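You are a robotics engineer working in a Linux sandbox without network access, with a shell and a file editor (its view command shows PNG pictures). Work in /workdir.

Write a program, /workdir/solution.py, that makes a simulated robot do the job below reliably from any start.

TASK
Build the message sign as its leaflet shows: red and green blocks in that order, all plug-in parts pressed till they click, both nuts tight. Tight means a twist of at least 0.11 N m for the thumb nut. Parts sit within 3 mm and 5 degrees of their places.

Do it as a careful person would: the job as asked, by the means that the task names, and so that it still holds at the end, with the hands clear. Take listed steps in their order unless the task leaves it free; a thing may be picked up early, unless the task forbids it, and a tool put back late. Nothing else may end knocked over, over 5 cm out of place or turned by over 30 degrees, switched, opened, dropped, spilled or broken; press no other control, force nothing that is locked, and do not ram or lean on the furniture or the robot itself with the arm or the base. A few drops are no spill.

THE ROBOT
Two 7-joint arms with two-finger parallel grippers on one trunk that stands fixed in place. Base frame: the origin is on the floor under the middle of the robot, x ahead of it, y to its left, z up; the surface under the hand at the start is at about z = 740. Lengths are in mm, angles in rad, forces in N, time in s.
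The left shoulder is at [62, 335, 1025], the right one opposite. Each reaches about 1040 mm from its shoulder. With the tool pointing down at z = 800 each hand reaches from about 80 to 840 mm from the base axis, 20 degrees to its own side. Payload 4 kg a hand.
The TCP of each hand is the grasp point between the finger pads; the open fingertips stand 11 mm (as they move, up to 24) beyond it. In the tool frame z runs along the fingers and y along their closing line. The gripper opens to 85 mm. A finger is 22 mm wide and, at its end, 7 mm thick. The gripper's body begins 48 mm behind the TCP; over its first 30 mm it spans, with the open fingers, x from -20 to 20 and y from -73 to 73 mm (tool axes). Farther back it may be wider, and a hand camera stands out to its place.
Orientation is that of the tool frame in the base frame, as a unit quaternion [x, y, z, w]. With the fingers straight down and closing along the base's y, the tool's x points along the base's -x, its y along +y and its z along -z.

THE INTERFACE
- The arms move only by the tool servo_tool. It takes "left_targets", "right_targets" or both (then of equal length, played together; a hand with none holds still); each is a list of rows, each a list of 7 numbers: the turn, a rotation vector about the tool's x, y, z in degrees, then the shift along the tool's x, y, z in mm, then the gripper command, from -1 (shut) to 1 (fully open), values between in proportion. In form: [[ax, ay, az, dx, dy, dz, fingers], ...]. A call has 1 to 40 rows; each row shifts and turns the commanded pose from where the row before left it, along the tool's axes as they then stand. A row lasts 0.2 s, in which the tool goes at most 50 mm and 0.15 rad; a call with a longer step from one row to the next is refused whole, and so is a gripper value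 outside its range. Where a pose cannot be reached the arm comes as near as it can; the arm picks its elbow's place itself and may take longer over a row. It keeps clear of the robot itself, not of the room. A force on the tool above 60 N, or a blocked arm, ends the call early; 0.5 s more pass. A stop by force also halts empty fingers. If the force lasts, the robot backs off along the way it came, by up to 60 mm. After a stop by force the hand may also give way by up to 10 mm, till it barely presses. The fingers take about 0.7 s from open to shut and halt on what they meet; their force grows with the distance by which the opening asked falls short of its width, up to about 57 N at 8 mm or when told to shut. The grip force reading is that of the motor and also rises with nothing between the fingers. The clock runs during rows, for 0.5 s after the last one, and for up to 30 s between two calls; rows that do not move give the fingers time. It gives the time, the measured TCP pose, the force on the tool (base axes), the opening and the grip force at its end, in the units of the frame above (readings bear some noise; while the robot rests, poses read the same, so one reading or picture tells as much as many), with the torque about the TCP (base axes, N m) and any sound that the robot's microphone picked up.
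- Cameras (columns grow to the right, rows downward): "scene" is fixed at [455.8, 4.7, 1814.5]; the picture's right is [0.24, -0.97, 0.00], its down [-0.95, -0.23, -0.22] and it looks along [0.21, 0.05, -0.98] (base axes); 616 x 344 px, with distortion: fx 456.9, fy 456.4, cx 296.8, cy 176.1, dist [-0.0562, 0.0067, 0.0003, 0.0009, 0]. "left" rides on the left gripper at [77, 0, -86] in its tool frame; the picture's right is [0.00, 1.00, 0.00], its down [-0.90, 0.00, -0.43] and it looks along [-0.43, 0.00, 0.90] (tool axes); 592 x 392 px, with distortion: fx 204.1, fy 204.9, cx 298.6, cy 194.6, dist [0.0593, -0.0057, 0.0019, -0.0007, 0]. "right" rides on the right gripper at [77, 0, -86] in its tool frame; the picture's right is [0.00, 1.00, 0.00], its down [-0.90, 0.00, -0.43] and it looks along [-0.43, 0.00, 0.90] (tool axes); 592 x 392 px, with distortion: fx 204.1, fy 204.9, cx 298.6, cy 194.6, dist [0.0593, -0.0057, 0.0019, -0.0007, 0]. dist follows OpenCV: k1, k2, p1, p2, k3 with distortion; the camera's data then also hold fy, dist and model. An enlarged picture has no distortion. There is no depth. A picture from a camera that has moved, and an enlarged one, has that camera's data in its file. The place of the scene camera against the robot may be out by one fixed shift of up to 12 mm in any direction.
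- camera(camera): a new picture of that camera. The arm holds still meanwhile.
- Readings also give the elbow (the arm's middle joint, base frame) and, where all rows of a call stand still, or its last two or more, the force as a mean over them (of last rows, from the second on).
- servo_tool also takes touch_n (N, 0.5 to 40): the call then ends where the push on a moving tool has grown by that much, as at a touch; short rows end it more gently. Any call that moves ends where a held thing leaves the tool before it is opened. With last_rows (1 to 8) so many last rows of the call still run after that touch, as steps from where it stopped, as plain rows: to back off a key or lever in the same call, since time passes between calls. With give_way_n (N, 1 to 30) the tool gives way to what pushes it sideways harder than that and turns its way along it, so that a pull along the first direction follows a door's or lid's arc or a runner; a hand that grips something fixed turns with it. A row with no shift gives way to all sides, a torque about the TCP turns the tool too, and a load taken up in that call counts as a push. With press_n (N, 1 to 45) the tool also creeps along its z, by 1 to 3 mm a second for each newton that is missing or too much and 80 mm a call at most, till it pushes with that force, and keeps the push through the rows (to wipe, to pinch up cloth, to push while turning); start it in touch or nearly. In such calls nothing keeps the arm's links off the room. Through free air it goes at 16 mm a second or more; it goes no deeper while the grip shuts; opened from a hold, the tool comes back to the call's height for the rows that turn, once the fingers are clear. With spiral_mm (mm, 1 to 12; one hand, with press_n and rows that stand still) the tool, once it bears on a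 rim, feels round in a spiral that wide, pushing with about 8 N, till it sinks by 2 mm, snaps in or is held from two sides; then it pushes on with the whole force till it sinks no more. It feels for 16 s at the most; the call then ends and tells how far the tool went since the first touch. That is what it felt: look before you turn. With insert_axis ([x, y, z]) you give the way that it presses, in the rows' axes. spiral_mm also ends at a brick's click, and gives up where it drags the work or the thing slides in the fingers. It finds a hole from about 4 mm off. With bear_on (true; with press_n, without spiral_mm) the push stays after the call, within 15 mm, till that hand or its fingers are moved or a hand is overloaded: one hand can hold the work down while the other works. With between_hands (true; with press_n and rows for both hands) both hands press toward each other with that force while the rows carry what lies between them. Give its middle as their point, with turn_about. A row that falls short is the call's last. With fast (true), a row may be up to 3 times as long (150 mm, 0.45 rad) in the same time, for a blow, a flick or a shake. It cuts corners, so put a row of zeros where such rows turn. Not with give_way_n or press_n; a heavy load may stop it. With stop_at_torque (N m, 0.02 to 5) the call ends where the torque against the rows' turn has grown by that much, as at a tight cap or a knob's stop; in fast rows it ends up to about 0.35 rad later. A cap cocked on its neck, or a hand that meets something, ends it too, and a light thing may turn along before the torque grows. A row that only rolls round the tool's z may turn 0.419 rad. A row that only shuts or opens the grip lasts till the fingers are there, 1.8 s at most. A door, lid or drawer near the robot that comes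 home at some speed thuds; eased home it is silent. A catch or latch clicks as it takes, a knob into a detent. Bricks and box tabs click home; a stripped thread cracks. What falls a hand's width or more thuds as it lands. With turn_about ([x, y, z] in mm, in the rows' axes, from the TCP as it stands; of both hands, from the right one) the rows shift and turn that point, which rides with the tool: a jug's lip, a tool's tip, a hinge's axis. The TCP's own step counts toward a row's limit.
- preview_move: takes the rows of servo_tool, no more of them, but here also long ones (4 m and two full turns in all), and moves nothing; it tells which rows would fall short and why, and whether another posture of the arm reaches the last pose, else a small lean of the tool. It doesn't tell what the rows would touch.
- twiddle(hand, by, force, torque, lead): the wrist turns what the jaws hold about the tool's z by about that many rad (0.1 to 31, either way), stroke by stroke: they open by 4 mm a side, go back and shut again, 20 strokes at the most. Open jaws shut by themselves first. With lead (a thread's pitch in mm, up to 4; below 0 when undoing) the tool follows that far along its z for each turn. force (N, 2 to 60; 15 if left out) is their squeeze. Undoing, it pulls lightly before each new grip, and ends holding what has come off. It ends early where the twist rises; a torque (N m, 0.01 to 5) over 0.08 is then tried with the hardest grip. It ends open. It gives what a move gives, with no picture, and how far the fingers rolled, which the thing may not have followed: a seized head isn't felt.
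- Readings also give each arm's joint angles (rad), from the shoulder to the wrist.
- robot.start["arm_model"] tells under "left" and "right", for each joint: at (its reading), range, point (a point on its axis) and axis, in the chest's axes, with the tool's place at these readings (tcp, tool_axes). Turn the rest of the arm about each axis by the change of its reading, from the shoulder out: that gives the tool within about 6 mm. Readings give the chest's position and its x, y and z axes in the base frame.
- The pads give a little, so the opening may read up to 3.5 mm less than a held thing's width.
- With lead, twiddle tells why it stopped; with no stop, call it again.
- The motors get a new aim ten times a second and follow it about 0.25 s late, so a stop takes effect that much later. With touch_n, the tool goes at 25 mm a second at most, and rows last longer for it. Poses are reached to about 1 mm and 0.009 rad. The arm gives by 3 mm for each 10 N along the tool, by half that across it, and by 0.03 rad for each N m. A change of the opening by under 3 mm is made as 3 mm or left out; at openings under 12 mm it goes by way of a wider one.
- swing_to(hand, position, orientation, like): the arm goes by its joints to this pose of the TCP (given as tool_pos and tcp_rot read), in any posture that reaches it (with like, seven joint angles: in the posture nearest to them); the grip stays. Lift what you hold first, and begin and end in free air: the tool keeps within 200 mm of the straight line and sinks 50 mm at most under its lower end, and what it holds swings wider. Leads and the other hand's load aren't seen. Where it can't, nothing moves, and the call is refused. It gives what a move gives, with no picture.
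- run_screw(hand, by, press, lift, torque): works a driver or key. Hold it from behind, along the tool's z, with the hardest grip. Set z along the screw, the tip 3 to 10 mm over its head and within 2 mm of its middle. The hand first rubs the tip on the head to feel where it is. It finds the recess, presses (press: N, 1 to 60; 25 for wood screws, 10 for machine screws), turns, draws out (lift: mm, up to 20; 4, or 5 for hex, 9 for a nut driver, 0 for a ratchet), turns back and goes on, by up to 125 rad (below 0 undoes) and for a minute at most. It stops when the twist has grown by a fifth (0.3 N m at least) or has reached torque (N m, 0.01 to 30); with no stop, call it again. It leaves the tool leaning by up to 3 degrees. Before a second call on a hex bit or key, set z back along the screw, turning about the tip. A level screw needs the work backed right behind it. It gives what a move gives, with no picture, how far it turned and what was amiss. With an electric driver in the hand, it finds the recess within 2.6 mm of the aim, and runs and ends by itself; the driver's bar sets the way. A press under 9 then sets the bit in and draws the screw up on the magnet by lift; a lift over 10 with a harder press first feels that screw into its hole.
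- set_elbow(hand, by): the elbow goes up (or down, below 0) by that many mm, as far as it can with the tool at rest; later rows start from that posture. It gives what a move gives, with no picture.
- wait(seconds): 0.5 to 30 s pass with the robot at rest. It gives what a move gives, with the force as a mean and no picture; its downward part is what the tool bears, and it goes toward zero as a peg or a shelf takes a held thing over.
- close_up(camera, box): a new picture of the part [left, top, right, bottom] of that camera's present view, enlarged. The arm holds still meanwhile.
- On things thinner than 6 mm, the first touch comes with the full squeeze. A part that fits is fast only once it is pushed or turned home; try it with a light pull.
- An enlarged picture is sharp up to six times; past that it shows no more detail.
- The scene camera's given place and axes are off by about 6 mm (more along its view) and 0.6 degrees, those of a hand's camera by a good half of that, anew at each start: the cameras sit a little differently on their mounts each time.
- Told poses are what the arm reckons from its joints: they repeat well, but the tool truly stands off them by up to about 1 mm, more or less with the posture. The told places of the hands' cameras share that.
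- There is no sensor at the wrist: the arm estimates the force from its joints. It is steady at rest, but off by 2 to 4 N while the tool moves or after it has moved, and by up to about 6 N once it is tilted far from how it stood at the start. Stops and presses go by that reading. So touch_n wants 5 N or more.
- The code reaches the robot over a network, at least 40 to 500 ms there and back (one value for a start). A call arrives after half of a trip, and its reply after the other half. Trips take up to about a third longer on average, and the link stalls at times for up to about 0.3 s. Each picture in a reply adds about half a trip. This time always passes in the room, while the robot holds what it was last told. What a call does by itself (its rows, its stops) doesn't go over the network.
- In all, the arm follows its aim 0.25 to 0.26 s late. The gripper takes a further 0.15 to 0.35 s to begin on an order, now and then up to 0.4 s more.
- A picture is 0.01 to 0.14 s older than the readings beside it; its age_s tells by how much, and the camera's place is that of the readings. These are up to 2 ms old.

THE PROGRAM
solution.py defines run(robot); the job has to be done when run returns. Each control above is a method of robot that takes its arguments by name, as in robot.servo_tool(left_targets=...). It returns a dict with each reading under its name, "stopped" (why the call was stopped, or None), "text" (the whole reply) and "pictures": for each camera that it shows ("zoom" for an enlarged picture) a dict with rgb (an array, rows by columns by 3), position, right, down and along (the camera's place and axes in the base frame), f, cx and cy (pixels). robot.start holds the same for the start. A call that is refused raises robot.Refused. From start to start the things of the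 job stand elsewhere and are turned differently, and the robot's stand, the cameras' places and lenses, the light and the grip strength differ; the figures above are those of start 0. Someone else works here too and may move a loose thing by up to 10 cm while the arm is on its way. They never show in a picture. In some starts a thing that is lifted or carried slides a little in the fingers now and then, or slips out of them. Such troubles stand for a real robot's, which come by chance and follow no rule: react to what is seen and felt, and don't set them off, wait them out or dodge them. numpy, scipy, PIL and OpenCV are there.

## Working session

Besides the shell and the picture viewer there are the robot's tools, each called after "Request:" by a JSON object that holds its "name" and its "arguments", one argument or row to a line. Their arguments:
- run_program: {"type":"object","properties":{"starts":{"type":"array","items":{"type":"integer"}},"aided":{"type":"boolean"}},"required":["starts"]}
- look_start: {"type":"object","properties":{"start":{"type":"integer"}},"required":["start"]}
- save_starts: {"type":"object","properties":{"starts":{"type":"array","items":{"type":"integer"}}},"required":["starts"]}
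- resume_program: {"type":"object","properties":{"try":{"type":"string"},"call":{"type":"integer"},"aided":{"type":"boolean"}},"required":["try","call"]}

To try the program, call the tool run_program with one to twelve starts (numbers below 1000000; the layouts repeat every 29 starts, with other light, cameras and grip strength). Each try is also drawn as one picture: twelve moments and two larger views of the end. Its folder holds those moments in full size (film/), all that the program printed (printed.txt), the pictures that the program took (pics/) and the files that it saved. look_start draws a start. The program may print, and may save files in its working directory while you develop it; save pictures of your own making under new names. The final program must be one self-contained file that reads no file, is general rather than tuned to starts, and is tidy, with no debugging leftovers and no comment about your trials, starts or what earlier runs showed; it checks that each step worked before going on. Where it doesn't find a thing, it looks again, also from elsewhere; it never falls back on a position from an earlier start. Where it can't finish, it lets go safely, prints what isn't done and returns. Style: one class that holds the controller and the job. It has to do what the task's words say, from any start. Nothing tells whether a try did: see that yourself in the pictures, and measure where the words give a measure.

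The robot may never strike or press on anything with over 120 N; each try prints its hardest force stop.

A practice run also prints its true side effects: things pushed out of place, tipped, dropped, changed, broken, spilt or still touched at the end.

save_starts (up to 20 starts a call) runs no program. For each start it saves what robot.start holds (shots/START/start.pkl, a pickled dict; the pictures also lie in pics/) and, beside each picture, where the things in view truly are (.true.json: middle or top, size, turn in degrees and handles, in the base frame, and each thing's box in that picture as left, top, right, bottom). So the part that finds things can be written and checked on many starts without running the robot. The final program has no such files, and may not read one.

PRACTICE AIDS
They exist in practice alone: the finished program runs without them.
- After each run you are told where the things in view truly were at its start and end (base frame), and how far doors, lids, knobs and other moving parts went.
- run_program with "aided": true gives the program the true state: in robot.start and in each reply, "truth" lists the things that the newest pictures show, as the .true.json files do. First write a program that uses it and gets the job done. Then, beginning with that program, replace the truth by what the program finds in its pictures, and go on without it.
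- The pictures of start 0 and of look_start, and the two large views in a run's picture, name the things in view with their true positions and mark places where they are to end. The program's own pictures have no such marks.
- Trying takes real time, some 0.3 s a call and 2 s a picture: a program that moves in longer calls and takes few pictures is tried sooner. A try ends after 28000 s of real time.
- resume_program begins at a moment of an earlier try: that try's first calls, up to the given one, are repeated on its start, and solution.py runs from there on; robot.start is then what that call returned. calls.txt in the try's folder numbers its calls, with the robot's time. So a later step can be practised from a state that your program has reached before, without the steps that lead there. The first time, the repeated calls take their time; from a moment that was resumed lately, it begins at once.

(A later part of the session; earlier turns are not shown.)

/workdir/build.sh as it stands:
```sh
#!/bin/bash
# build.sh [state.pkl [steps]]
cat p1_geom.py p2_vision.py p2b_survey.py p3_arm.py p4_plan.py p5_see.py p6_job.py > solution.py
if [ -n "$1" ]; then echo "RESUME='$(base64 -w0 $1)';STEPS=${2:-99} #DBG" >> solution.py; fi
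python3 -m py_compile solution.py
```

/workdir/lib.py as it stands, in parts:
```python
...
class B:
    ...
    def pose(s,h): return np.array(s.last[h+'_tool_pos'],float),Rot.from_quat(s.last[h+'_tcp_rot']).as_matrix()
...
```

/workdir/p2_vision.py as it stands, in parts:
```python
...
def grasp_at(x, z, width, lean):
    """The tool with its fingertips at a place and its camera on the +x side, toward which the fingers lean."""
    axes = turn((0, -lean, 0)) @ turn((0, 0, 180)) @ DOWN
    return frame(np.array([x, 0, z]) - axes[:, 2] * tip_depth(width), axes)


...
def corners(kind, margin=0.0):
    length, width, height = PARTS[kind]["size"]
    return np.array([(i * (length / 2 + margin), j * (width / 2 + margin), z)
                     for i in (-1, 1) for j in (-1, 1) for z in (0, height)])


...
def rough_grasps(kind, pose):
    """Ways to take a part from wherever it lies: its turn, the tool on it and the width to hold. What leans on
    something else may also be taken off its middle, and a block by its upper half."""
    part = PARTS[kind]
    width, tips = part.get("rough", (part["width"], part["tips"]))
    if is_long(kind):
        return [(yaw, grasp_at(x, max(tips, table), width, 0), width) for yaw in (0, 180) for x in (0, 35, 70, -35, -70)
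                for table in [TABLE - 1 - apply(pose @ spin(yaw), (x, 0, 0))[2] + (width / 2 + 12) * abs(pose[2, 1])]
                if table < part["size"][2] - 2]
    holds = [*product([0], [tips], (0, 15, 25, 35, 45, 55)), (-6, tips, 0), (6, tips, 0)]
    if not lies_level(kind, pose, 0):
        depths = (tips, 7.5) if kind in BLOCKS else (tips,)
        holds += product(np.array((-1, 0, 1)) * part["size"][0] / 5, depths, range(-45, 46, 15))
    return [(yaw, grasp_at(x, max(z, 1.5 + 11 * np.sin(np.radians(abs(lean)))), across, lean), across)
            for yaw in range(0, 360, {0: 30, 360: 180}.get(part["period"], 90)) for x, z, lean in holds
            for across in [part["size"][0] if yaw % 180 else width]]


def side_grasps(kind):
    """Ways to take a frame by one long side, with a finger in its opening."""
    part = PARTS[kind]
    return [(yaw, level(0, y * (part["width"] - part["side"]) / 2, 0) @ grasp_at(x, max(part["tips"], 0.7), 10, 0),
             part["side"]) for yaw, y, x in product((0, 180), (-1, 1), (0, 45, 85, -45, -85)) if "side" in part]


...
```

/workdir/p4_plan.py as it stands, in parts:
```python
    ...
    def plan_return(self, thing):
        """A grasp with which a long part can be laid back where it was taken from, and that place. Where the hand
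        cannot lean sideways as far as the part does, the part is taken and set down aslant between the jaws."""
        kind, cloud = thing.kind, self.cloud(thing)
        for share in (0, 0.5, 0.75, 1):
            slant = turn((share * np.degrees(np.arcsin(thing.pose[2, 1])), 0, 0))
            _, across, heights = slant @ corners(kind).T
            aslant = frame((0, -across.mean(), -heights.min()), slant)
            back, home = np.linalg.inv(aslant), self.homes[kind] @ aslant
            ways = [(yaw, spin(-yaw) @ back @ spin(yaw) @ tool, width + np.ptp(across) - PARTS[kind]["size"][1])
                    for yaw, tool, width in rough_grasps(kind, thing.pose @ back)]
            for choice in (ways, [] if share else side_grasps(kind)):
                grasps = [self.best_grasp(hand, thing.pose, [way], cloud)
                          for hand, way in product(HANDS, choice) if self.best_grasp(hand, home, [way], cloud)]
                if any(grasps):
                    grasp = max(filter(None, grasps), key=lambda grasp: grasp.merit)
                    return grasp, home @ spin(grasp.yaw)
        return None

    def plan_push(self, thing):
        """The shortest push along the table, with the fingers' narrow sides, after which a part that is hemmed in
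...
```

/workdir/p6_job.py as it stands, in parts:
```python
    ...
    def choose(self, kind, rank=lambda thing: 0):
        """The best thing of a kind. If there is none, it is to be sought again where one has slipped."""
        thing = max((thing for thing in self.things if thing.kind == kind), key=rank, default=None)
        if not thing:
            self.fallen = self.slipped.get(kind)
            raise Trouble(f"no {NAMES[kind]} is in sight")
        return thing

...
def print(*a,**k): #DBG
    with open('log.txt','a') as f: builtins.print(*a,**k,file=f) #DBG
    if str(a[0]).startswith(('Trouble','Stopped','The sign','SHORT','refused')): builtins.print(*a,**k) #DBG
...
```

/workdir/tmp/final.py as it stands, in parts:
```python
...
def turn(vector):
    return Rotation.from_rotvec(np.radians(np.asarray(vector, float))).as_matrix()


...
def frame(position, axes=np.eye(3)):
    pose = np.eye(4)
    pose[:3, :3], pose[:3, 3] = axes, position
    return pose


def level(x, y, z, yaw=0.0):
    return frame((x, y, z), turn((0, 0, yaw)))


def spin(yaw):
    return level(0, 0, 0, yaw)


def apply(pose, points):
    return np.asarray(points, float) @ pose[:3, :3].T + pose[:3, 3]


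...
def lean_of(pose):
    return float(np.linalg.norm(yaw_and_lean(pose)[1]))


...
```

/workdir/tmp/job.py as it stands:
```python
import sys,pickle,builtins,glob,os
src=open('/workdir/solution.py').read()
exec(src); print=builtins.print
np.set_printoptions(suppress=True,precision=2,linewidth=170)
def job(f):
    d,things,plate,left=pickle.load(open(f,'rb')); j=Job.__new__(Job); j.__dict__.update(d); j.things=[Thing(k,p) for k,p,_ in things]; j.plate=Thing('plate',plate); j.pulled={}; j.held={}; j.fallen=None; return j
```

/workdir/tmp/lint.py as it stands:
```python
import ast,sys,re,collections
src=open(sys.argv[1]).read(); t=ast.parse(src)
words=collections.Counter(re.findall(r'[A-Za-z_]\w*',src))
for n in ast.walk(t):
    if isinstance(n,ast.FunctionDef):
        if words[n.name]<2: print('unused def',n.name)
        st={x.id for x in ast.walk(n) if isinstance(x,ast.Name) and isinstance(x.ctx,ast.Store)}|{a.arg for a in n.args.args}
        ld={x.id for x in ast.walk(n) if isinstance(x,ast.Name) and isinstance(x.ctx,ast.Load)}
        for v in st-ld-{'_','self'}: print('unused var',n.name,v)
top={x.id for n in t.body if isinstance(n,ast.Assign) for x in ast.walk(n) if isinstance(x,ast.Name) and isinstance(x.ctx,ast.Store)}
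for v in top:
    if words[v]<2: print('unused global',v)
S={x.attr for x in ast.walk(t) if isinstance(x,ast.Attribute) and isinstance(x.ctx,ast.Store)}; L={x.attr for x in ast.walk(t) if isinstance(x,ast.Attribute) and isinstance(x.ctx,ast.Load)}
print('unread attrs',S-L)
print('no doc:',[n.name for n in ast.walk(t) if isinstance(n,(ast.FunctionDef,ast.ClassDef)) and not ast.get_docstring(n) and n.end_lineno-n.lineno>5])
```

```bash
cd /workdir && cat > tmp/e1.py <<'EOF'
def sub(f,a,b):
    s=open(f).read(); assert s.count(a)==1,(f,a,s.count(a)); open(f,'w').write(s.replace(a,b))
sub('p2_vision.py','''        return [(yaw, grasp_at(x, max(tips, table), width, 0), width) for yaw in (0, 180) for x in (0, 35, 70, -35, -70)
''','''        return [(yaw, grasp_at(x, max(tips, table), width, 0), width)
                for yaw in (0, 180) for x in (0, 35, 70, 130, -35, -70, -130)
''')
sub('p4_plan.py','''            for choice in (ways, [] if share else side_grasps(kind)):
''','''            balanced = [way for way in ways if abs(way[1][0, 3]) < 100]
            for choice in (balanced, [] if share else side_grasps(kind), ways):
''')
EOF
python3 tmp/e1.py; ./build.sh; cat > tmp/d161.py <<'EOF'
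exec(open('tmp/job.py').read())
j=job('runs/085_start161/state_177.pkl')
b=j.choose('bezel')
for tilt in (39.8,-39.8):
  b.pose=level(661.5,-174.4,759.4,91.1)@frame((0,0,0),turn((np.degrees(np.arcsin(tilt/57.3)),0,0)))
  print(b.pose[2,:2]*57.3, apply(b.pose,corners('bezel'))[:4].round())
  r=j.plan_return(b)
  if r:
    g,p=r; print(g.hand,g.merit,g.yaw,g.tool[:3,3],g.width,g.opening,(b.pose@spin(g.yaw)@g.tool)[:3,3],lean_of(b.pose@spin(g.yaw)@g.tool))
  print(j.plan_push(b) is not None)
EOF
./px tmp/d161.py; wc -l runs/085_start161/calls.txt; head -3 runs/085_start161/calls.txt
```

```text
[ 0.  39.8] [[ 686. -346.  739.]
 [ 689. -346.  743.]
 [ 644. -347.  780.]
 [ 647. -347.  783.]]
False
[  0.  -39.8] [[ 686. -346.  780.]
 [ 682. -346.  783.]
 [ 644. -347.  739.]
 [ 640. -347.  743.]]
False
652 runs/085_start161/calls.txt
1 7.4 s servo_tool
2 8.9 s swing_to
3 16.4 s servo_tool
```

```bash
cd /workdir && cat final.sh build.sh && wc -l p*.py && ./final.sh tmp/final.py && python3 tmp/lint.py tmp/final.py; awk 'length>120' tmp/final.py | head; wc tmp/final.py
```

```text
#!/bin/bash
# builds the debug-free solution.py
cat p1_geom.py p2_vision.py p2b_survey.py p3_arm.py p4_plan.py p5_see.py p6_job.py | grep -v '#DBG' | python3 -c "
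import sys,re
s=sys.stdin.read()
s=re.sub(r'\n{4,}','\n\n\n',s).rstrip()+'\n'
open('${1:-solution.py}','w').write(s)"
python3 -m py_compile ${1:-solution.py}
#!/bin/bash
# build.sh [state.pkl [steps]]
cat p1_geom.py p2_vision.py p2b_survey.py p3_arm.py p4_plan.py p5_see.py p6_job.py > solution.py
if [ -n "$1" ]; then echo "RESUME='$(base64 -w0 $1)';STEPS=${2:-99} #DBG" >> solution.py; fi
python3 -m py_compile solution.py
   128 p1_geom.py
   412 p2_vision.py
   197 p2b_survey.py
   237 p3_arm.py
   184 p4_plan.py
   298 p5_see.py
   461 p6_job.py
    10 pic.py
  1927 total
unread attrs set()
no doc: ['allowed', '__init__']
  1861  12601 100440 tmp/final.py
```

```bash
cd /workdir && cat tmp/d161.py && cat p4_plan.py
```

```text
exec(open('tmp/job.py').read())
j=job('runs/085_start161/state_177.pkl')
b=j.choose('bezel')
for tilt in (39.8,-39.8):
  b.pose=level(661.5,-174.4,759.4,91.1)@frame((0,0,0),turn((np.degrees(np.arcsin(tilt/57.3)),0,0)))
  print(b.pose[2,:2]*57.3, apply(b.pose,corners('bezel'))[:4].round())
  r=j.plan_return(b)
  if r:
    g,p=r; print(g.hand,g.merit,g.yaw,g.tool[:3,3],g.width,g.opening,(b.pose@spin(g.yaw)@g.tool)[:3,3],lean_of(b.pose@spin(g.yaw)@g.tool))
  print(j.plan_push(b) is not None)

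    # Planning

    def cloud(self, *without):
        """Points on top of all that stands on the table."""
        placed = [(thing.kind, thing.pose) for thing in self.things if thing not in without]
        placed += [(kind, self.seat(kind, x)) for kind, x in self.built]
        return np.vstack([self.unknown] + [apply(pose, TOPS[kind]) for kind, pose in placed])

    def seat(self, kind, x, turned=0.0):
        return self.sign @ level(x, 0, PARTS[kind]["seat"], turned)

    def merit(self, hand, pose, opening, cloud):
        """How well a pose suits a hand: above zero if it is in reach and clear of things."""
        boxes, outward = hand_boxes(opening), np.radians(self.outward(hand, pose[:3, 3]))
        lowest = pose[2, 3] + min(pose[2, :3] @ middle - np.abs(pose[2, :3]) @ half for middle, half in boxes)
        bent_back = pose[:2, 2] @ (np.cos(outward), np.sin(outward)) < -0.6
        if lowest < TABLE + 0.5 or bent_back or not self.reaches(hand, pose, 9):
            return -1.0
        room = clearance(cloud, pose, boxes) - 1
        ease = min(self.slack(hand, pose), 50) / 25 + 1 - abs(self.winding(hand, pose)) / 155
        return min(room, 7) + ease if room > 0 else -1.0

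    def best_grasp(self, hand, pose, ways, cloud):
        """The best of some ways (the part's turn, the tool on it, the width to hold) to take a part, or None."""
        plans = []
        for (yaw, tool, width), (spare, cost) in product(ways, ((14, 0), (8, 0.5))):
            goal = pose @ spin(yaw) @ tool
            merit = self.merit(hand, goal, width + spare, cloud) - cost - max(lean_of(tool), lean_of(goal)) / 15
            plans.append(Grasp(merit, hand, yaw, tool, width, width + spare))
        return max((plan for plan in plans if plan.merit > -1), key=lambda plan: plan.merit, default=None)

    def plan_direct(self, kind, pose, x, cloud):
        """The best grasp with which one hand can both take a part and fit it, and the part's turn in the sign."""
        part, tool, plans = PARTS[kind], grasp_of(kind), []
        for hand in HANDS:
            for turned in (0, 180) if kind != "nut" else range(0, 360, 30):
                fitting = self.seat(kind, x, turned) @ tool
                yaws = (0, 180) if part["period"] else range(0, 360, 15)
                if is_long(kind):
                    yaws = [turned + 180 * (kind != "board" and abs(wrap(yaw_of(pose) - yaw_of(self.sign))) > 90)]
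                ease = self.merit(hand, fitting, part["width"] + 8, cloud if is_long(kind) else self.unknown)
                if ease > 0 and self.reaches(hand, fitting, 20) and (kind != "nut" or self.winding(hand, fitting) < 0):
                    grasp = self.best_grasp(hand, pose, [(yaw, tool, part["width"]) for yaw in yaws], cloud)
                    plans += [(grasp.merit + ease, grasp, turned)] if grasp else []
        return max(plans, key=lambda plan: plan[0], default=None)

    def free_places(self, thing, grasp, cloud):
        """Places on the bare mat where a hand can set a small part down, the roomiest first."""
        spots = level_grid((420, -480), (720, 480), TABLE, 12).reshape(-1, 3)
        room = cKDTree(cloud[:, :2]).query(spots[:, :2])[0] - BLOCK["width"] / 2
        yaws = [yaw_of(thing.pose) + grasp.yaw] if thing.kind == "holder" else (0, 90, -90)
        order = np.argsort(np.linalg.norm(spots[:, :2] - (560, 0), axis=1) / 25 - np.minimum(room, 40))
        for spot, yaw in product(spots[order][room[order] > 10], yaws):
            if self.merit(grasp.hand, level(*spot, yaw) @ grasp.tool, grasp.opening, cloud) > 5:
                yield level(*spot, yaw)

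    def grasps(self, pose, ways, cloud):
        """Each hand's best way to take a part, the better one first."""
        found = filter(None, (self.best_grasp(hand, pose, ways, cloud) for hand in HANDS))
        return sorted(found, key=lambda grasp: -grasp.merit)

    def plan_access(self, thing, cloud):
        """A grasp on a small part, and the space that it needs."""
        for grasp in self.grasps(thing.pose, rough_grasps(thing.kind, thing.pose), cloud):
            return grasp, [(thing.pose @ spin(grasp.yaw) @ grasp.tool, hand_boxes(grasp.opening))]
        return None

    def plan_shift(self, thing, ways, suits=None, tipped=np.eye(4)):
        """A grasp on a small part and a free place that suits, where it can be set down, tipped if so given."""
        cloud = self.cloud(thing)
        for grasp in self.grasps(thing.pose, ways, cloud):
            for place in self.free_places(thing, grasp._replace(tool=tipped @ grasp.tool), cloud):
                if not suits or suits(place @ spin(-grasp.yaw), cloud):
                    return grasp, place
        return None

    def plan_return(self, thing):
        """A grasp with which a long part can be laid back where it was taken from, and that place. Where the hand
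        cannot lean sideways as far as the part does, the part is taken and set down aslant between the jaws."""
        kind, cloud = thing.kind, self.cloud(thing)
        for share in (0, 0.5, 0.75, 1):
            slant = turn((share * np.degrees(np.arcsin(thing.pose[2, 1])), 0, 0))
            _, across, heights = slant @ corners(kind).T
            aslant = frame((0, -across.mean(), -heights.min()), slant)
            back, home = np.linalg.inv(aslant), self.homes[kind] @ aslant
            ways = [(yaw, spin(-yaw) @ back @ spin(yaw) @ tool, width + np.ptp(across) - PARTS[kind]["size"][1])
                    for yaw, tool, width in rough_grasps(kind, thing.pose @ back)]
            balanced = [way for way in ways if abs(way[1][0, 3]) < 100]
            for choice in (balanced, [] if share else side_grasps(kind), ways):
                grasps = [self.best_grasp(hand, thing.pose, [way], cloud)
                          for hand, way in product(HANDS, choice) if self.best_grasp(hand, home, [way], cloud)]
                if any(grasps):
                    grasp = max(filter(None, grasps), key=lambda grasp: grasp.merit)
                    return grasp, home @ spin(grasp.yaw)
        return None

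    def plan_push(self, thing):
        """The shortest push along the table, with the fingers' narrow sides, after which a part that is hemmed in
        can be taken: the hand, and the tool's first and last pose."""
        kind, cloud = thing.kind, self.cloud(thing)
        length, width, _ = PARTS[kind]["size"]
        start, space = level(*thing.pose[:2, 3], TABLE, yaw_of(thing.pose)), [((0, 0, 0), (length / 2, width / 2, 99))]
        for reach, yaw in product(range(40, 251, 30), range(0, 360, 180 if is_long(kind) else 90)):
            way = [shifted(start, (start @ spin(yaw))[:3, 0] * reach * share) for share in np.linspace(0, 1, 8)]
            rooms = [clearance(cloud, pose, space) for pose in way]
            if min(rooms) > min(rooms[0], 3) - 2 and self.grasps(way[-2], rough_grasps(kind, way[-2]), cloud):
                behind = -16 - (width if yaw % 180 else length) / 2
                for aside, roll, hand in product((0, -5, 5, -10, 10, -15, 15), (0, 180), HANDS):
                    path = [pose @ spin(yaw) @ level(behind, aside, 0, roll) @ grasp_at(0, 0.6, 12, 0) for pose in way]
                    if all(self.merit(hand, pose, 12, cloud) > 0 for pose in path):
                        return hand, path[0], path[-1]
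        return None

    def space_for_pulls(self):
        """The space that is needed to pull nearer the long parts that are out of reach."""
        space, small = [], [thing for thing in self.things if thing.kind in SMALL]
        for thing in self.things:
            rest = PARTS[thing.kind]["lies"] and self.rest_under(thing)
            if rest and not self.reaches(*self.outer_grasp(thing)):
                pull = self.plan_pull(thing, rest, self.cloud(thing, rest, self.plate, *small))
                space += pull[-1] if pull else []
        return space

    def plan_plate(self, cloud, kept_free):
        """The nearest place for the plate where every seat is in easy reach and some space is kept free: the grasp
        (None if it can stay), the place, and the space that it needs."""
        plate, tool = self.plate, grasp_of("plate")
        seats = ((STUD, HANDS), (19, HANDS), (-19, HANDS), (-STUD, HANDS), (70, ["left"]), (-70, ["right"]))
        sign = np.vstack([TOPS[kind] + PARTS[kind]["seat"] * UP for kind in ("plate", "bezel")])

        def suits(pose, room, slack):
            return (all(any(self.slack(hand, pose @ frame((x, 0, 35), DOWN)) > slack for hand in hands)
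                        for x, hands in seats)
                    and clearance(cloud, pose, SWEEP["plate"]) > room
                    and all(clearance(apply(pose, sign), *step) > room / 2 for step in kept_free))

        if suits(plate.pose, 10, 30):
            return None, plate.pose, []
        shifts = sorted(product(range(0, -200, -10), range(-120, 121, 15)), key=np.linalg.norm)
        for demands, shift, yaw in product(((24, 40), (12, 30)), shifts, (90, 84, 96)):
            place = level(*(plate.pose[:2, 3] + shift), TABLE, yaw)
            if suits(place, *demands):
                for hand, end in (("left", 0), ("right", 180), ("left", 180), ("right", 0)):
                    grasp = self.best_grasp(hand, plate.pose, [(end, tool, 58)], cloud)
                    if grasp and self.merit(hand, place @ spin(end) @ tool, grasp.opening, cloud) > 0:
                        return grasp, place, [(place, SWEEP["plate"]), (place @ spin(end) @ tool, hand_boxes(72))]
        return None

    def rest_under(self, thing):
        return self.choose("rest", lambda rest: -distance(rest.pose, thing.pose))

    def outer_grasp(self, thing):
        """The hand on a long part's side of the sign, and the tool's pose on the part's outer half."""
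        left = thing.pose[1, 3] > self.plate.pose[1, 3]
        return HANDS[not left], thing.pose @ spin(180 * (left != (thing.pose[1, 0] > 0))) @ grasp_of(thing.kind)

    def rail_grasps(self, rest):
        """Ways to hold a rest by the near end of a rail, which stands out from under the part on it."""
        near = rest.pose @ spin(-90 if np.sin(np.radians(yaw_of(rest.pose))) > 0 else 90)
        for lean in (15, 22, 30):
            tilt = np.radians(lean)
            for y in (-RAIL, RAIL):
                tool = level(0, y, 0) @ grasp_at(-28.5 - 11 * np.cos(tilt), 1.5 + 11 * np.sin(tilt), 10, lean)
                for hand in HANDS:
                    if self.reaches(hand, near @ tool):
                        yield hand, np.linalg.inv(rest.pose) @ near @ tool

    def plan_pull(self, thing, rest, cloud):
        """The shortest pull on a rest, first aside and then nearer, that lets a hand take its part: the hand, its
        grasp, the corners of the way and the space that it needs."""
        taker, take = self.outer_grasp(thing)
        shifts = sorted(product(range(0, -160, -6), range(-90, 91, 15), [0]), key=np.linalg.norm)
        for room, shift in product((6, 3), np.array(shifts)):
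            path = [rest.pose, shifted(rest.pose, shift * (0, 1, 0)), shifted(rest.pose, shift)]
            way = [first + share * (second - first) for first, second in zip(path, path[1:])
                   for share in (0.25, 0.5, 0.75, 1) if distance(first, second)]
            space = [(shifted(take, shift), hand_boxes(68))] + [(pose, SWEEP["rest"]) for pose in way[::-1]]
            if self.reaches(taker, shifted(take, shift), 20) and all(clearance(cloud, *step) > room for step in space):
                for hand, tool in self.rail_grasps(rest):
                    holds = [(pose @ tool, hand_boxes(24)) for pose in (rest.pose, *way)]
                    if all(clearance(cloud, *step) > 4 and self.reaches(hand, step[0]) for step in holds):
                        return hand, tool, path, space + holds
        return None
```

```bash
cd /workdir && cat p1_geom.py
```

```text
"""Builds the message sign with a two-armed robot.

The hand cameras survey the table, read the order of the blocks from the leaflet and are calibrated on a block. Each
part is then looked at closely, taken up, lined up with its seat in a picture that shows both, and fitted by feel.
Plug-in parts are pressed till they click, nuts are turned till the twist has risen, and the rest is checked in a
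picture. After any trouble the table is surveyed again, and a part that has fallen is first laid the right way up.

Poses are 4 x 4 matrices in the base frame; lengths are in mm, angles in degrees and forces in N.
"""
from collections import namedtuple
from itertools import product

import cv2
import numpy as np
from scipy.ndimage import gaussian_filter1d
from scipy.optimize import least_squares
from scipy.spatial import cKDTree
from scipy.spatial.transform import Rotation

HANDS = ("left", "right")
DOWN = np.diag([-1.0, 1.0, -1.0])
UP = np.array([0.0, 0.0, 1.0])
TABLE = 740.0


# Geometry

def turn(vector):
    return Rotation.from_rotvec(np.radians(np.asarray(vector, float))).as_matrix()


def turn_of(matrix):
    return np.degrees(Rotation.from_matrix(matrix).as_rotvec())


def frame(position, axes=np.eye(3)):
    pose = np.eye(4)
    pose[:3, :3], pose[:3, 3] = axes, position
    return pose


def level(x, y, z, yaw=0.0):
    return frame((x, y, z), turn((0, 0, yaw)))


def spin(yaw):
    return level(0, 0, 0, yaw)


def apply(pose, points):
    return np.asarray(points, float) @ pose[:3, :3].T + pose[:3, 3]


def shifted(pose, by):
    return frame(pose[:3, 3] + by, pose[:3, :3])


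def distance(first, second):
    return float(np.linalg.norm(first[:3, 3] - second[:3, 3]))


def angle(first, second):
    return float(np.linalg.norm(turn_of(first[:3, :3].T @ second[:3, :3])))


def leaning(heading, by):
    """The lean that makes the fingers point toward a heading, by so many degrees."""
    return by * np.array([np.sin(np.radians(heading)), -np.cos(np.radians(heading))])


def yaw_of(pose):
    return float(np.degrees(np.arctan2(pose[1, 0], pose[0, 0])))


def wrap(degrees, period=360.0):
    return (degrees + period / 2) % period - period / 2


def tool_pose(position, yaw, lean=(0.0, 0.0)):
    return frame(position, turn((lean[0], lean[1], 0)) @ turn((0, 0, yaw)) @ DOWN)


def yaw_and_lean(pose):
    """The inverse of tool_pose: the tool's turn about the vertical, and how it leans from pointing down."""
    back = -pose[:3, 2]
    axis = np.cross(UP, back)
    lean = axis * np.degrees(np.arctan2(np.linalg.norm(axis), back[2])) / max(np.linalg.norm(axis), 1e-12)
    return yaw_of(turn(-lean) @ pose[:3, :3] @ DOWN), lean[:2]


def lean_of(pose):
    return float(np.linalg.norm(yaw_and_lean(pose)[1]))


def tip_depth(opening):
    """How far the fingertips stand beyond the TCP."""
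    return -32.85 + np.sqrt(57.15 ** 2 - (opening / 2 - 6.5) ** 2)


def project(view, points):
    """The pixels at which a view shows points in the room."""
    seen = (np.asarray(points, float) - view["pose"][:3, 3]) @ view["pose"][:3, :3]
    depth = np.maximum(seen[..., 2], 1e-3)
    x, y = seen[..., 0] / depth, seen[..., 1] / depth
    if view.get("dist") is not None:
        k1, k2, p1, p2, k3 = view["dist"]
        r2 = np.minimum(x * x + y * y, 6.0)
        gain = 1 + r2 * (k1 + r2 * (k2 + r2 * k3))
        x, y = (x * gain + 2 * p1 * x * y + p2 * (r2 + 2 * x * x),
                y * gain + p1 * (r2 + 2 * y * y) + 2 * p2 * x * y)
    return np.stack([view["cx"] + view["f"] * x, view["cy"] + view.get("fy", view["f"]) * y], -1)


def told_pose(picture):
    u, _, v = np.linalg.svd(np.stack([picture["right"], picture["down"], picture["along"]], 1))
    return frame(picture["position"], u @ v)


def hand_boxes(opening):
    """Boxes that cover the gripper in its tool frame, each as a middle and half sizes; the camera's is last."""
    tip = tip_depth(opening)
    fingers = [box for side in (-1, 1) for box in (((0, side * (opening / 2 + 4), tip - 19), (11, 4, 19)),
                                                   ((0, side * (opening / 2 + 15), tip - 48), (14, 16, 18)))]
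    return fingers + [((0, 0, -63), (20, 73, 15)), ((0, 0, -190), (45, 45, 112)), ((75, 0, -105), (25, 40, 22))]


def notes(text): return [l[:150] for l in text.split('\n') if not l.startswith(('left','right','chest','clock'))] #DBG
```

```bash
cd /workdir && cat p6_job.py | grep -v '#DBG'
```

```text
    # Handling loose parts

    def pick(self, thing, grasp):
        """Takes a part up, after a last look at it from the hand. Glare can hide it from there, so a part that
        has been found again at the same place is taken all the same."""
        kind, hand, tool = thing.kind, grasp.hand, spin(grasp.yaw) @ grasp.tool
        hover = thing.pose @ tool @ frame((0, 0, -130 if is_long(kind) else -65))
        self.travel(hand, self.raised(hand, hover, 0), grasp.opening)
        camera_low = hover[2, 0] < -0.3
        if lies_level(kind, thing.pose, PARTS[kind]["lies"]) and not camera_low:
            pose, shows = locate(kind, self.shoot(hand, apply(thing.pose, corners(kind, 20))), thing.pose, 8, 3)
            if shows > SHOWS - 0.1 * (not is_long(kind)):
                thing.pose = pose
            elif distance(thing.pose, self.unseen) > 5:
                self.unseen, self.fallen = thing.pose, thing if is_long(kind) else self.fallen
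                raise Trouble(f"the {NAMES[kind]} is no longer there")
        goal = thing.pose @ tool
        self.move(hand, self.raised(hand, goal, goal[2, 3] + 22))
        self.move(hand, goal, step=5, touch_n=10)
        actual = np.linalg.inv(thing.pose @ spin(grasp.yaw)) @ self.measured(hand)
        arrived = distance(actual, grasp.tool) < 3 and angle(actual, grasp.tool) < 4
        if not (arrived and -4.5 < self.grip(hand, 0) - grasp.width < 2):
            self.let_go(hand, grasp.opening)
            self.fallen = thing if is_long(kind) else self.fallen
            raise Trouble(f"the fingers missed the {NAMES[kind]}")
        self.things.remove(thing)
        self.held[hand], self.grasp, self.gap = thing, grasp, self.now[hand + "_finger_gap"]
        miss = np.linalg.inv(goal) @ self.measured(hand)
        self.hold[hand] = np.linalg.inv(grasp.tool @ frame(miss[:3, 3] * (1, 0, 1)))
        self.note_hold(hand)
        self.move(hand, self.raised(hand, goal, goal[2, 3] + 22), step=12)

    def carry(self, hand, pose):
        """Takes the held part to a pose, and makes sure that it is still held."""
        self.travel(hand, pose @ np.linalg.inv(self.hold[hand]))
        if abs(self.now[hand + "_finger_gap"] - self.gap) > 3:
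            self.lose(hand)

    def let_go(self, hand, opening):
        self.grip(hand, opening)
        self.held.pop(hand, None)
        self.rise(hand, self.aim[hand][2, 3] + 30)

    def put_down(self, place, new=True):
        """Sets the held part down, with its gripped sides as in the place given. At a new place it has to come to
        lie on the table itself."""
        hand = self.grasp.hand
        self.carry(hand, shifted(place, 25 * UP))
        self.note_slide(hand)
        thing, goal = self.held[hand], place @ np.linalg.inv(self.hold[hand])
        for push in (5, 8):
            self.move(hand, shifted(goal, -6 * UP), step=3, touch_n=push)
            landed = (self.measured(hand) - goal)[2, 3] < 3.5 and angle(self.measured(hand), goal) < 2
            if landed:
                break
        if new and not landed:
            raise Trouble(f"something lies where the {NAMES[thing.kind]} is to go")
        self.move(hand, shifted(self.aim[hand], UP))
        thing.pose = place @ spin(-self.grasp.yaw)
        self.things.append(thing)
        self.let_go(hand, self.gap + 10)

    def shift(self, thing, suits=None, make_room=True):
        """Sets a small part down at a place that suits, and a long one where it was taken from."""
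        if make_room and not is_long(thing.kind) and self.plan_access(thing, self.cloud(thing, *self.movable())):
            self.with_room(lambda cloud: self.plan_access(thing, cloud), thing)
        if lies_level(thing.kind, thing.pose, PARTS[thing.kind]["lies"]):
            self.inspect(thing)
        if is_long(thing.kind):
            plan = self.plan_return(thing)
        else:
            plan = self.plan_shift(thing, rough_grasps(thing.kind, thing.pose), suits)
        if not plan:
            self.push_free(thing)
            raise Trouble(f"the {NAMES[thing.kind]} could not be taken where it lay")
        grasp, place = plan
        self.pick(thing, grasp)
        if thing.kind == "holder":
            self.borrowed = self.borrowed or (grasp, thing.pose)
        self.put_down(place)

    def push_free(self, thing):
        """Pushes a part that is hemmed in into the open, where it has to be sought anew."""
        plan = thing.kind != "holder" and self.plan_push(thing)
        if plan:
            hand, first, last = plan
            self.travel(hand, shifted(first, 45 * UP), 12)
            if self.move(hand, first, step=3, touch_n=10):
                self.move(hand, last, step=5, touch_n=15)
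            thing.pose, self.fallen = shifted(thing.pose, (self.aim[hand] - first)[:3, 3] * (1, 1, 0)), thing
            self.rise(hand, self.aim[hand][2, 3] + 45)

    def tip(self, thing):
        """Turns a part that lies the wrong way up onto its next side. If the hand cannot lean far enough where the
        part lies, it is moved first."""
        ways, tipped = PARTS[thing.kind]["ways"], PARTS[thing.kind]["tipped"]
        if not (lies_level(thing.kind, thing.pose, 0) and self.plan_shift(thing, ways, tipped=tipped)):
            self.shift(thing, lambda pose, cloud: any(grasp.merit > 3 for grasp in self.grasps(pose, ways, cloud)))
        self.inspect(thing)
        plan = self.plan_shift(thing, ways, tipped=tipped)
        if not plan:
            raise Trouble(f"there is no room to turn the {NAMES[thing.kind]} over")
        grasp, place = plan
        self.pick(thing, grasp)
        self.put_down(place @ tipped)
        thing.pose = place
        self.park(grasp.hand)

    def is_astray(self, thing):
        """Whether a part lies askew, or off the middle of the rest that it needs."""
        kind, lies = thing.kind, PARTS[thing.kind]["lies"]
        return not lies_level(kind, thing.pose, lies) or lies and distance(thing.pose, self.homes[kind]) > 15

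    def retrieve(self):
        """Finds the part that has fallen and lays it as it should lie: level, and the right way up."""
        for _ in range(5):
            self.things = [thing for thing in self.things if thing is not self.fallen]
            thing = self.find_fallen(self.fallen.kind.split()[-1], self.fallen.pose)
            if not thing:
                return
            self.things.append(thing)
            self.fallen = thing
            if "tipped" not in PARTS[thing.kind]:
                if self.is_astray(thing):
                    self.shift(thing)
                return
            self.tip(thing)

    def movable(self):
        """The small things that may be moved out of the way."""
        return [thing for thing in self.things if thing.kind in SMALL and (thing.kind != "holder" or self.built)]

    def with_room(self, planner, *without):
        """The planner's plan, for which small parts are moved out of its way if there is none without that."""
        small = [thing for thing in self.movable() if thing not in without]
        plan = planner(self.cloud(*without))
        if not plan:
            plan = planner(self.cloud(*without, *small))
            if not plan:
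                raise Trouble("there is no room to work")

            def room(kind, pose):
                return min([clearance(apply(pose, TOPS[kind]), *step) for step in plan[-1]], default=30)

            for thing in small:
                if room(thing.kind, thing.pose) < 8:
                    self.shift(thing, lambda pose, _: room(thing.kind, pose) > 25, make_room=False)
        return plan

    def drag(self, rest, hand, tool, path):
        """Slides a rest over the table through some poses by the end of a rail."""
        self.travel(hand, rest.pose @ tool @ frame((0, 0, -110)), 24)
        view = self.shoot(hand, apply(rest.pose, corners("rest", 25)))
        view["boxes"] += [body(thing.kind, thing.pose) for thing in self.things if PARTS[thing.kind]["lies"]]
        pose, shows = locate("rest", view, rest.pose, 14, 6)
        if shows < 0.3:
            raise Trouble("the rest is no longer there")
        rest.pose = pose
        self.move(hand, pose @ tool @ frame((0, 0, -25)))
        self.move(hand, pose @ tool, step=4, touch_n=8)
        gripped = distance(self.measured(hand), pose @ tool) < 3 and 5 < self.grip(hand, 0) < 13
        if gripped:
            self.move(hand, *(corner @ tool for corner in path), step=4, touch_n=15)
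            moved = self.measured(hand) @ np.linalg.inv(tool)
            rest.pose = level(*moved[:2, 3], TABLE, yaw_of(moved))
        self.grip(hand, 24)
        self.move(hand, self.aim[hand] @ frame((0, 0, -30)))
        if not gripped:
            raise Trouble("the fingers missed the rest")

    def pull_nearer(self, thing):
        """Brings a long part within reach by pulling the rest that it lies on."""
        rest, self.pulled_for = self.rest_under(thing), thing.kind
        hand, tool, path, _ = self.with_room(lambda cloud: self.plan_pull(thing, rest, cloud), thing, rest)
        self.pulled.setdefault(rest, (hand, tool, path[1::-1]))
        on_rest = np.linalg.inv(rest.pose) @ thing.pose
        self.drag(rest, hand, tool, path[1:])
        thing.pose = self.homes[thing.kind] = rest.pose @ on_rest

    def tidy(self):
        """Brings back a rest that was pulled nearer, and the holder if it was in the way of that."""
        for rest, (hand, tool, path) in list(self.pulled.items()):
            if distance(rest.pose, path[-1]) > 25 or self.borrowed:
                self.drag(rest, hand, tool, path)
            del self.pulled[rest]
        if self.borrowed:
            (grasp, home), holder = self.borrowed, self.choose("holder")
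            self.inspect(holder)
            holder.pose = level(*holder.pose[:3, 3], yaw_of(home) + wrap(yaw_of(holder.pose) - yaw_of(home), 90))
            self.pick(holder, grasp)
            self.put_down(home @ spin(grasp.yaw))
            self.borrowed = None

    def choose(self, kind, rank=lambda thing: 0):
        """The best thing of a kind. If there is none, it is to be sought again where one has slipped."""
        thing = max((thing for thing in self.things if thing.kind == kind), key=rank, default=None)
        if not thing:
            self.fallen = self.slipped.get(kind)
            raise Trouble(f"no {NAMES[kind]} is in sight")
        return thing

    def fetch(self, kind, x):
        """Takes up a part for a seat, having brought it nearer if need be. Returns the hand and the part's turn."""

        def plan(thing):
            return self.plan_direct(kind, thing.pose, x, self.cloud(thing))

        def rank(thing):
            return (plan(thing) or [0])[0] - abs(thing.pose[1, 3] - self.seat(kind, x)[1, 3]) / 100

        for _ in range(4):
            thing = self.choose(kind, rank)
            if self.is_astray(thing):
                self.fallen = thing
                raise Trouble(f"the {NAMES[kind]} does not lie as it should")
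            if is_long(kind) or plan(thing):
                self.inspect(thing)
            if plan(thing):
                _, grasp, turned = plan(thing)
                self.pick(thing, grasp)
                return grasp.hand, turned
            if PARTS[kind]["lies"]:
                self.pull_nearer(thing)
            else:
                self.shift(thing, lambda pose, cloud: self.plan_direct(kind, pose, x, cloud))
        raise Trouble(f"the {NAMES[kind]} cannot be brought within reach")

    # Fitting parts

    def lower(self, hand, x, turned, aside):
        """Lines the held part up over its seat and lowers it. Tells whether it has entered."""
        kind = self.held[hand].kind
        clear = PARTS[kind]["clear"]
        hover = (-20, 0, 42) if kind != "nut" else (-30, 0, 25)
        if is_long(kind):
            hover = (0, 78 * np.sign(np.sin(np.radians(yaw_of(self.sign) + turned))), clear + 8)
        self.carry(hand, self.seat(kind, x, turned) @ frame(hover))
        if not self.sight(hand, x):
            self.find_sign(hand)
            return False
        home = self.seat(kind, x) @ level(*aside, 0, turned) @ np.linalg.inv(self.hold[hand])
        self.move(hand, shifted(home, (clear + 14) * UP))
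        self.settle(hand, shifted(home, clear * UP))
        return self.slide_on(hand, home) if is_long(kind) else self.feel_in(hand, home)

    def slide_on(self, hand, home):
        """Lowers a long part over both studs. Where it sticks, it is swayed about its lower end and along its
        length, and pushed on."""
        kind = self.held[hand].kind
        entered = PARTS[kind]["entered"]
        for push, sway in ((9, 0.7), (16, 1.2), (16, 0.7), (16, 0)):
            self.move(hand, shifted(home, (entered - 2.5) * UP), step=3, touch_n=push, in_touch=True)
            holes = apply(self.measured(hand) @ self.hold[hand], [(-STUD, 0, 0), (STUD, 0, 0)])
            heights = holes[:, 2] - self.seat(kind, 0)[2, 3]
            if (self.measured(hand) - home)[2, 3] < entered and heights.max() < entered + 3.5:
                return True
            if sway:
                pivot = level(*holes[heights.argmin()], yaw_of(self.sign))
                lever = np.linalg.inv(pivot) @ shifted(self.aim[hand], -2.5 * UP)
                path = np.array(((0, 0), (0, 1), (3, 0), (0, -1), (-3, 0), (0, 1), (0, 0))) * sway
                poses = [pivot @ level(along, 0, 0, yaw) @ lever for along, yaw in path]
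                self.move(hand, *poses, step=0.6, in_touch=True)
        return False

    def feel_in(self, hand, home):
        """Lowers a small part into its opening; if it stops on the rim, it feels for the opening in a spiral."""
        entered = PARTS[self.held[hand].kind]["entered"]
        self.move(hand, shifted(home, -UP), step=3, touch_n=6)
        for spirals in range(3):
            if spirals:
                self.move(hand, rest=3, press_n=8, spiral_mm=2.5)
            if (self.measured(hand) - home)[2, 3] < entered + 0.6 * spirals or "snap" in self.heard:
                return True
        return False

    def lay_plate(self):
        """Makes sure that the back plate lies where the sign can be built on it."""
        self.inspect(self.choose("plate"))
        kept_free = self.space_for_pulls()
        if not self.plan_plate(self.cloud(self.plate, *self.movable()), kept_free):
            kept_free = []
        grasp, place, _ = self.with_room(lambda cloud: self.plan_plate(cloud, kept_free), self.plate)
        if grasp:
            self.pick(self.plate, grasp)
            self.put_down(place @ spin(grasp.yaw))
        self.things.remove(self.plate)
        self.sign = self.plate.pose
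        if grasp:
            self.check(grasp.hand, "plate", 0, grasp.yaw)
            self.plate.pose = self.sign

    def press(self, hand, forces):
        """Presses the held part with each force in turn (None: a little further) till it clicks, then eases off.
        The arm bends askew under load, so the aim yields to the sideways force. Tells whether it clicked."""
        clicked, start = "snap" in self.heard, self.aim[hand]
        for force in forces:
            if clicked or not force and self.now["stopped"]:
                break
            straight = shifted(self.aim[hand], np.multiply(self.now[hand + "_ft_force"], (GIVE, GIVE, 0)))
            if force:
                self.move(hand, straight, rest=5, press_n=force)
            else:
                self.move(hand, shifted(straight, -2.5 * UP), rest=3, in_touch=True)
            clicked = "snap" in self.heard
        self.move(hand, shifted(start, (self.aim[hand] - start)[2, 3] * UP), rest=5, press_n=2)
        return clicked or "snap" in self.heard

    def press_home(self, hand):
        """Presses a plug-in part till it clicks. Its pins may stand on the lips of their slots, which already hold
        it fast enough to lift the board, so between the tries it stays down and feels round."""
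        for forces in PRESSES:
            if self.press(hand, forces):
                return True
            self.move(hand, rest=3, press_n=8, spiral_mm=3)
        return "snap" in self.heard

    def tighten(self, hand):
        """Starts the held nut on its thread under a light push, then turns it down till the twist has risen to a
        safe margin above tight. Tells whether it has."""
        nut, tool = self.aim[hand] @ self.hold[hand], np.linalg.inv(self.hold[hand])
        self.move(hand, *(nut @ spin(-yaw) @ tool for yaw in range(30, 151, 30)), press_n=5)
        for _ in range(5):
            self.now = self.robot.twiddle(hand=hand, by=31, lead=PITCH, torque=TWIST)
            self.aim[hand] = self.measured(hand)
            self.touched.update(HANDS)
            if "nothing" in self.now["text"] or "torque asked for" in self.now["text"]:
                break
        return "torque asked for" in self.now["text"]

    def install(self, kind, x):
        """Fits a part: a long one over the studs, a nut on its stud, and any other into the board."""
        hand, turned = self.fetch(kind, x)
        away = np.array((-0.3 * (kind in BLOCKS), 0))
        for aside in away + RETRIES:
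            if self.lower(hand, x, turned, aside) and (kind not in PLUG_IN or self.press_home(hand)):
                break
            self.move(hand, shifted(self.aim[hand], 15 * UP), step=4)
        else:
            raise Trouble(f"the {NAMES[kind]} does not go in")
        loose = kind == "nut" and not self.tighten(hand)
        self.let_go(hand, PARTS[kind]["width"] + 10)
        if loose:
            raise Trouble("the thumb nut does not get tight")
        if kind not in PLUG_IN:
            self.check(hand, kind, x, turned)

    # The job

    def empty_hands(self):
        """Puts a part that is still held back where it was taken from."""
        for hand, thing in list(self.held.items()):
            self.gap = self.grip(hand, 0)
            if self.gap < 3:
                self.let_go(hand, 85)
            else:
                self.put_down(thing.pose @ spin(self.grasp.yaw), new=False)

    def prepare(self):
        """Surveys the table, reads the leaflet, lists the steps of the build and calibrates both cameras."""
        for hand in ("right", "left"):
            self.park(hand)
        views = self.scan()
        order = self.read_leaflet(self.take_stock(views, [*NAMES]))
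        print("Blocks from left to right:", ", ".join(order))
        self.steps = [("plate", 0), ("board", 0), *zip(order, SLOTS), ("buzzer", END_SLOT), ("card", -END_SLOT),
                      ("surround", 0), ("window", 0), ("bezel", 0), ("nut", STUD), ("nut", -STUD)]
        self.take_stock(views, self.wanted())
        for hand in ("right", "left"):
            blocks = sorted((thing for thing in self.things if thing.kind in BLOCKS),
                            key=lambda block: self.calibration_cost(hand, block))
            if not any(self.calibrate(hand, block) for block in blocks[:4]):
                raise Trouble(f"the {hand} camera could not be calibrated")
        self.take_stock(views, self.wanted())

    def wanted(self):
        return [kind for kind, _ in self.steps[len(self.built):]]

    def next_step(self):
        """Fits the next part, once what was moved for the one before is back in its place."""
        kind, x = self.steps[len(self.built)]
        if kind == "plate":
            self.lay_plate()
        else:
            if self.pulled_for != kind:
                self.tidy()
            self.install(kind, x)
        self.built.append((kind, x))

    def look_again(self):
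        """After a trouble: frees the hands, sees to a part that has fallen and surveys the table anew."""
        self.empty_hands()
        if self.fallen:
            self.persist(self.retrieve, self.empty_hands, 3)
            self.empty_hands()
        self.take_stock(self.scan(), self.wanted())
        self.fallen = None

    def persist(self, action, remedy=None, attempts=8):
        """Tries an action a few times, with a remedy after each trouble. Tells whether it worked."""
        for attempt in range(attempts):
            try:
                if attempt and remedy:
                    remedy()
                action()
                return True
            except (Trouble, self.robot.Refused) as trouble:
                print(f"Trouble: {trouble}.")
        return False

    def run(self):
        """Builds the sign as far as it can, ends with the hands clear and tells what is not done."""
        working = self.persist(self.prepare)
        while working and self.wanted():
            working = self.persist(self.next_step, self.look_again)
        self.persist(self.empty_hands)
        for hand in HANDS:
            self.park(hand)
        undone = ", ".join(NAMES[kind] for kind in self.wanted()) or "the whole sign"
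        print("The sign is built." if working else f"Stopped. Not fitted: {undone}.")



def run(robot):
    Job(robot).run()
```

```bash
cd /workdir && grep -n "def rough_grasps" -A32 p2_vision.py p2b_survey.py p3_arm.py | cut -d- -f3- | head -70; grep -n "def side_grasps" -A14 p2*.py | cut -d- -f3-
```

```text
p2_vision.py:313:def rough_grasps(kind, pose):
    """Ways to take a part from wherever it lies: its turn, the tool on it and the width to hold. What leans on
    something else may also be taken off its middle, and a block by its upper half."""
    part = PARTS[kind]
    width, tips = part.get("rough", (part["width"], part["tips"]))
    if is_long(kind):
        return [(yaw, grasp_at(x, max(tips, table), width, 0), width)
                for yaw in (0, 180) for x in (0, 35, 70, 130, -35, -70, -130)
                for table in [TABLE - 1 - apply(pose @ spin(yaw), (x, 0, 0))[2] + (width / 2 + 12) * abs(pose[2, 1])]
                if table < part["size"][2] - 2]
    holds = [*product([0], [tips], (0, 15, 25, 35, 45, 55)), (-6, tips, 0), (6, tips, 0)]
    if not lies_level(kind, pose, 0):
        depths = (tips, 7.5) if kind in BLOCKS else (tips,)
        holds += product(np.array((-1, 0, 1)) * part["size"][0] / 5, depths, range(-45, 46, 15))
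    return [(yaw, grasp_at(x, max(z, 1.5 + 11 * np.sin(np.radians(abs(lean)))), across, lean), across)
            for yaw in range(0, 360, {0: 30, 360: 180}.get(part["period"], 90)) for x, z, lean in holds
            for across in [part["size"][0] if yaw % 180 else width]]


def side_grasps(kind):
    """Ways to take a frame by one long side, with a finger in its opening."""
    part = PARTS[kind]
    return [(yaw, level(0, y * (part["width"] - part["side"]) / 2, 0) @ grasp_at(x, max(part["tips"], 0.7), 10, 0),
             part["side"]) for yaw, y, x in product((0, 180), (-1, 1), (0, 45, 85, -45, -85)) if "side" in part]


def lies_level(kind, pose, height):
    """Whether a part's underside is at this height over the table."""
    return np.abs(apply(pose, corners(kind))[::2, 2] - TABLE - height).max() < 2.5


def agreement(part, views, pose, chosen):
    """The share of some of a part's edges that the views show where a pose has them."""
p2_vision.py:332:def side_grasps(kind):
    """Ways to take a frame by one long side, with a finger in its opening."""
    part = PARTS[kind]
    return [(yaw, level(0, y * (part["width"] - part["side"]) / 2, 0) @ grasp_at(x, max(part["tips"], 0.7), 10, 0),
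             part["side"]) for yaw, y, x in product((0, 180), (-1, 1), (0, 45, 85, -45, -85)) if "side" in part]


def lies_level(kind, pose, height):
    """Whether a part's underside is at this height over the table."""
    return np.abs(apply(pose, corners(kind))[::2, 2] - TABLE - height).max() < 2.5


def agreement(part, views, pose, chosen):
    """The share of some of a part's edges that the views show where a pose has them."""
    doubt = (0.3, 0.2, 0.1, 0.01, 0.01, 0.01)
```

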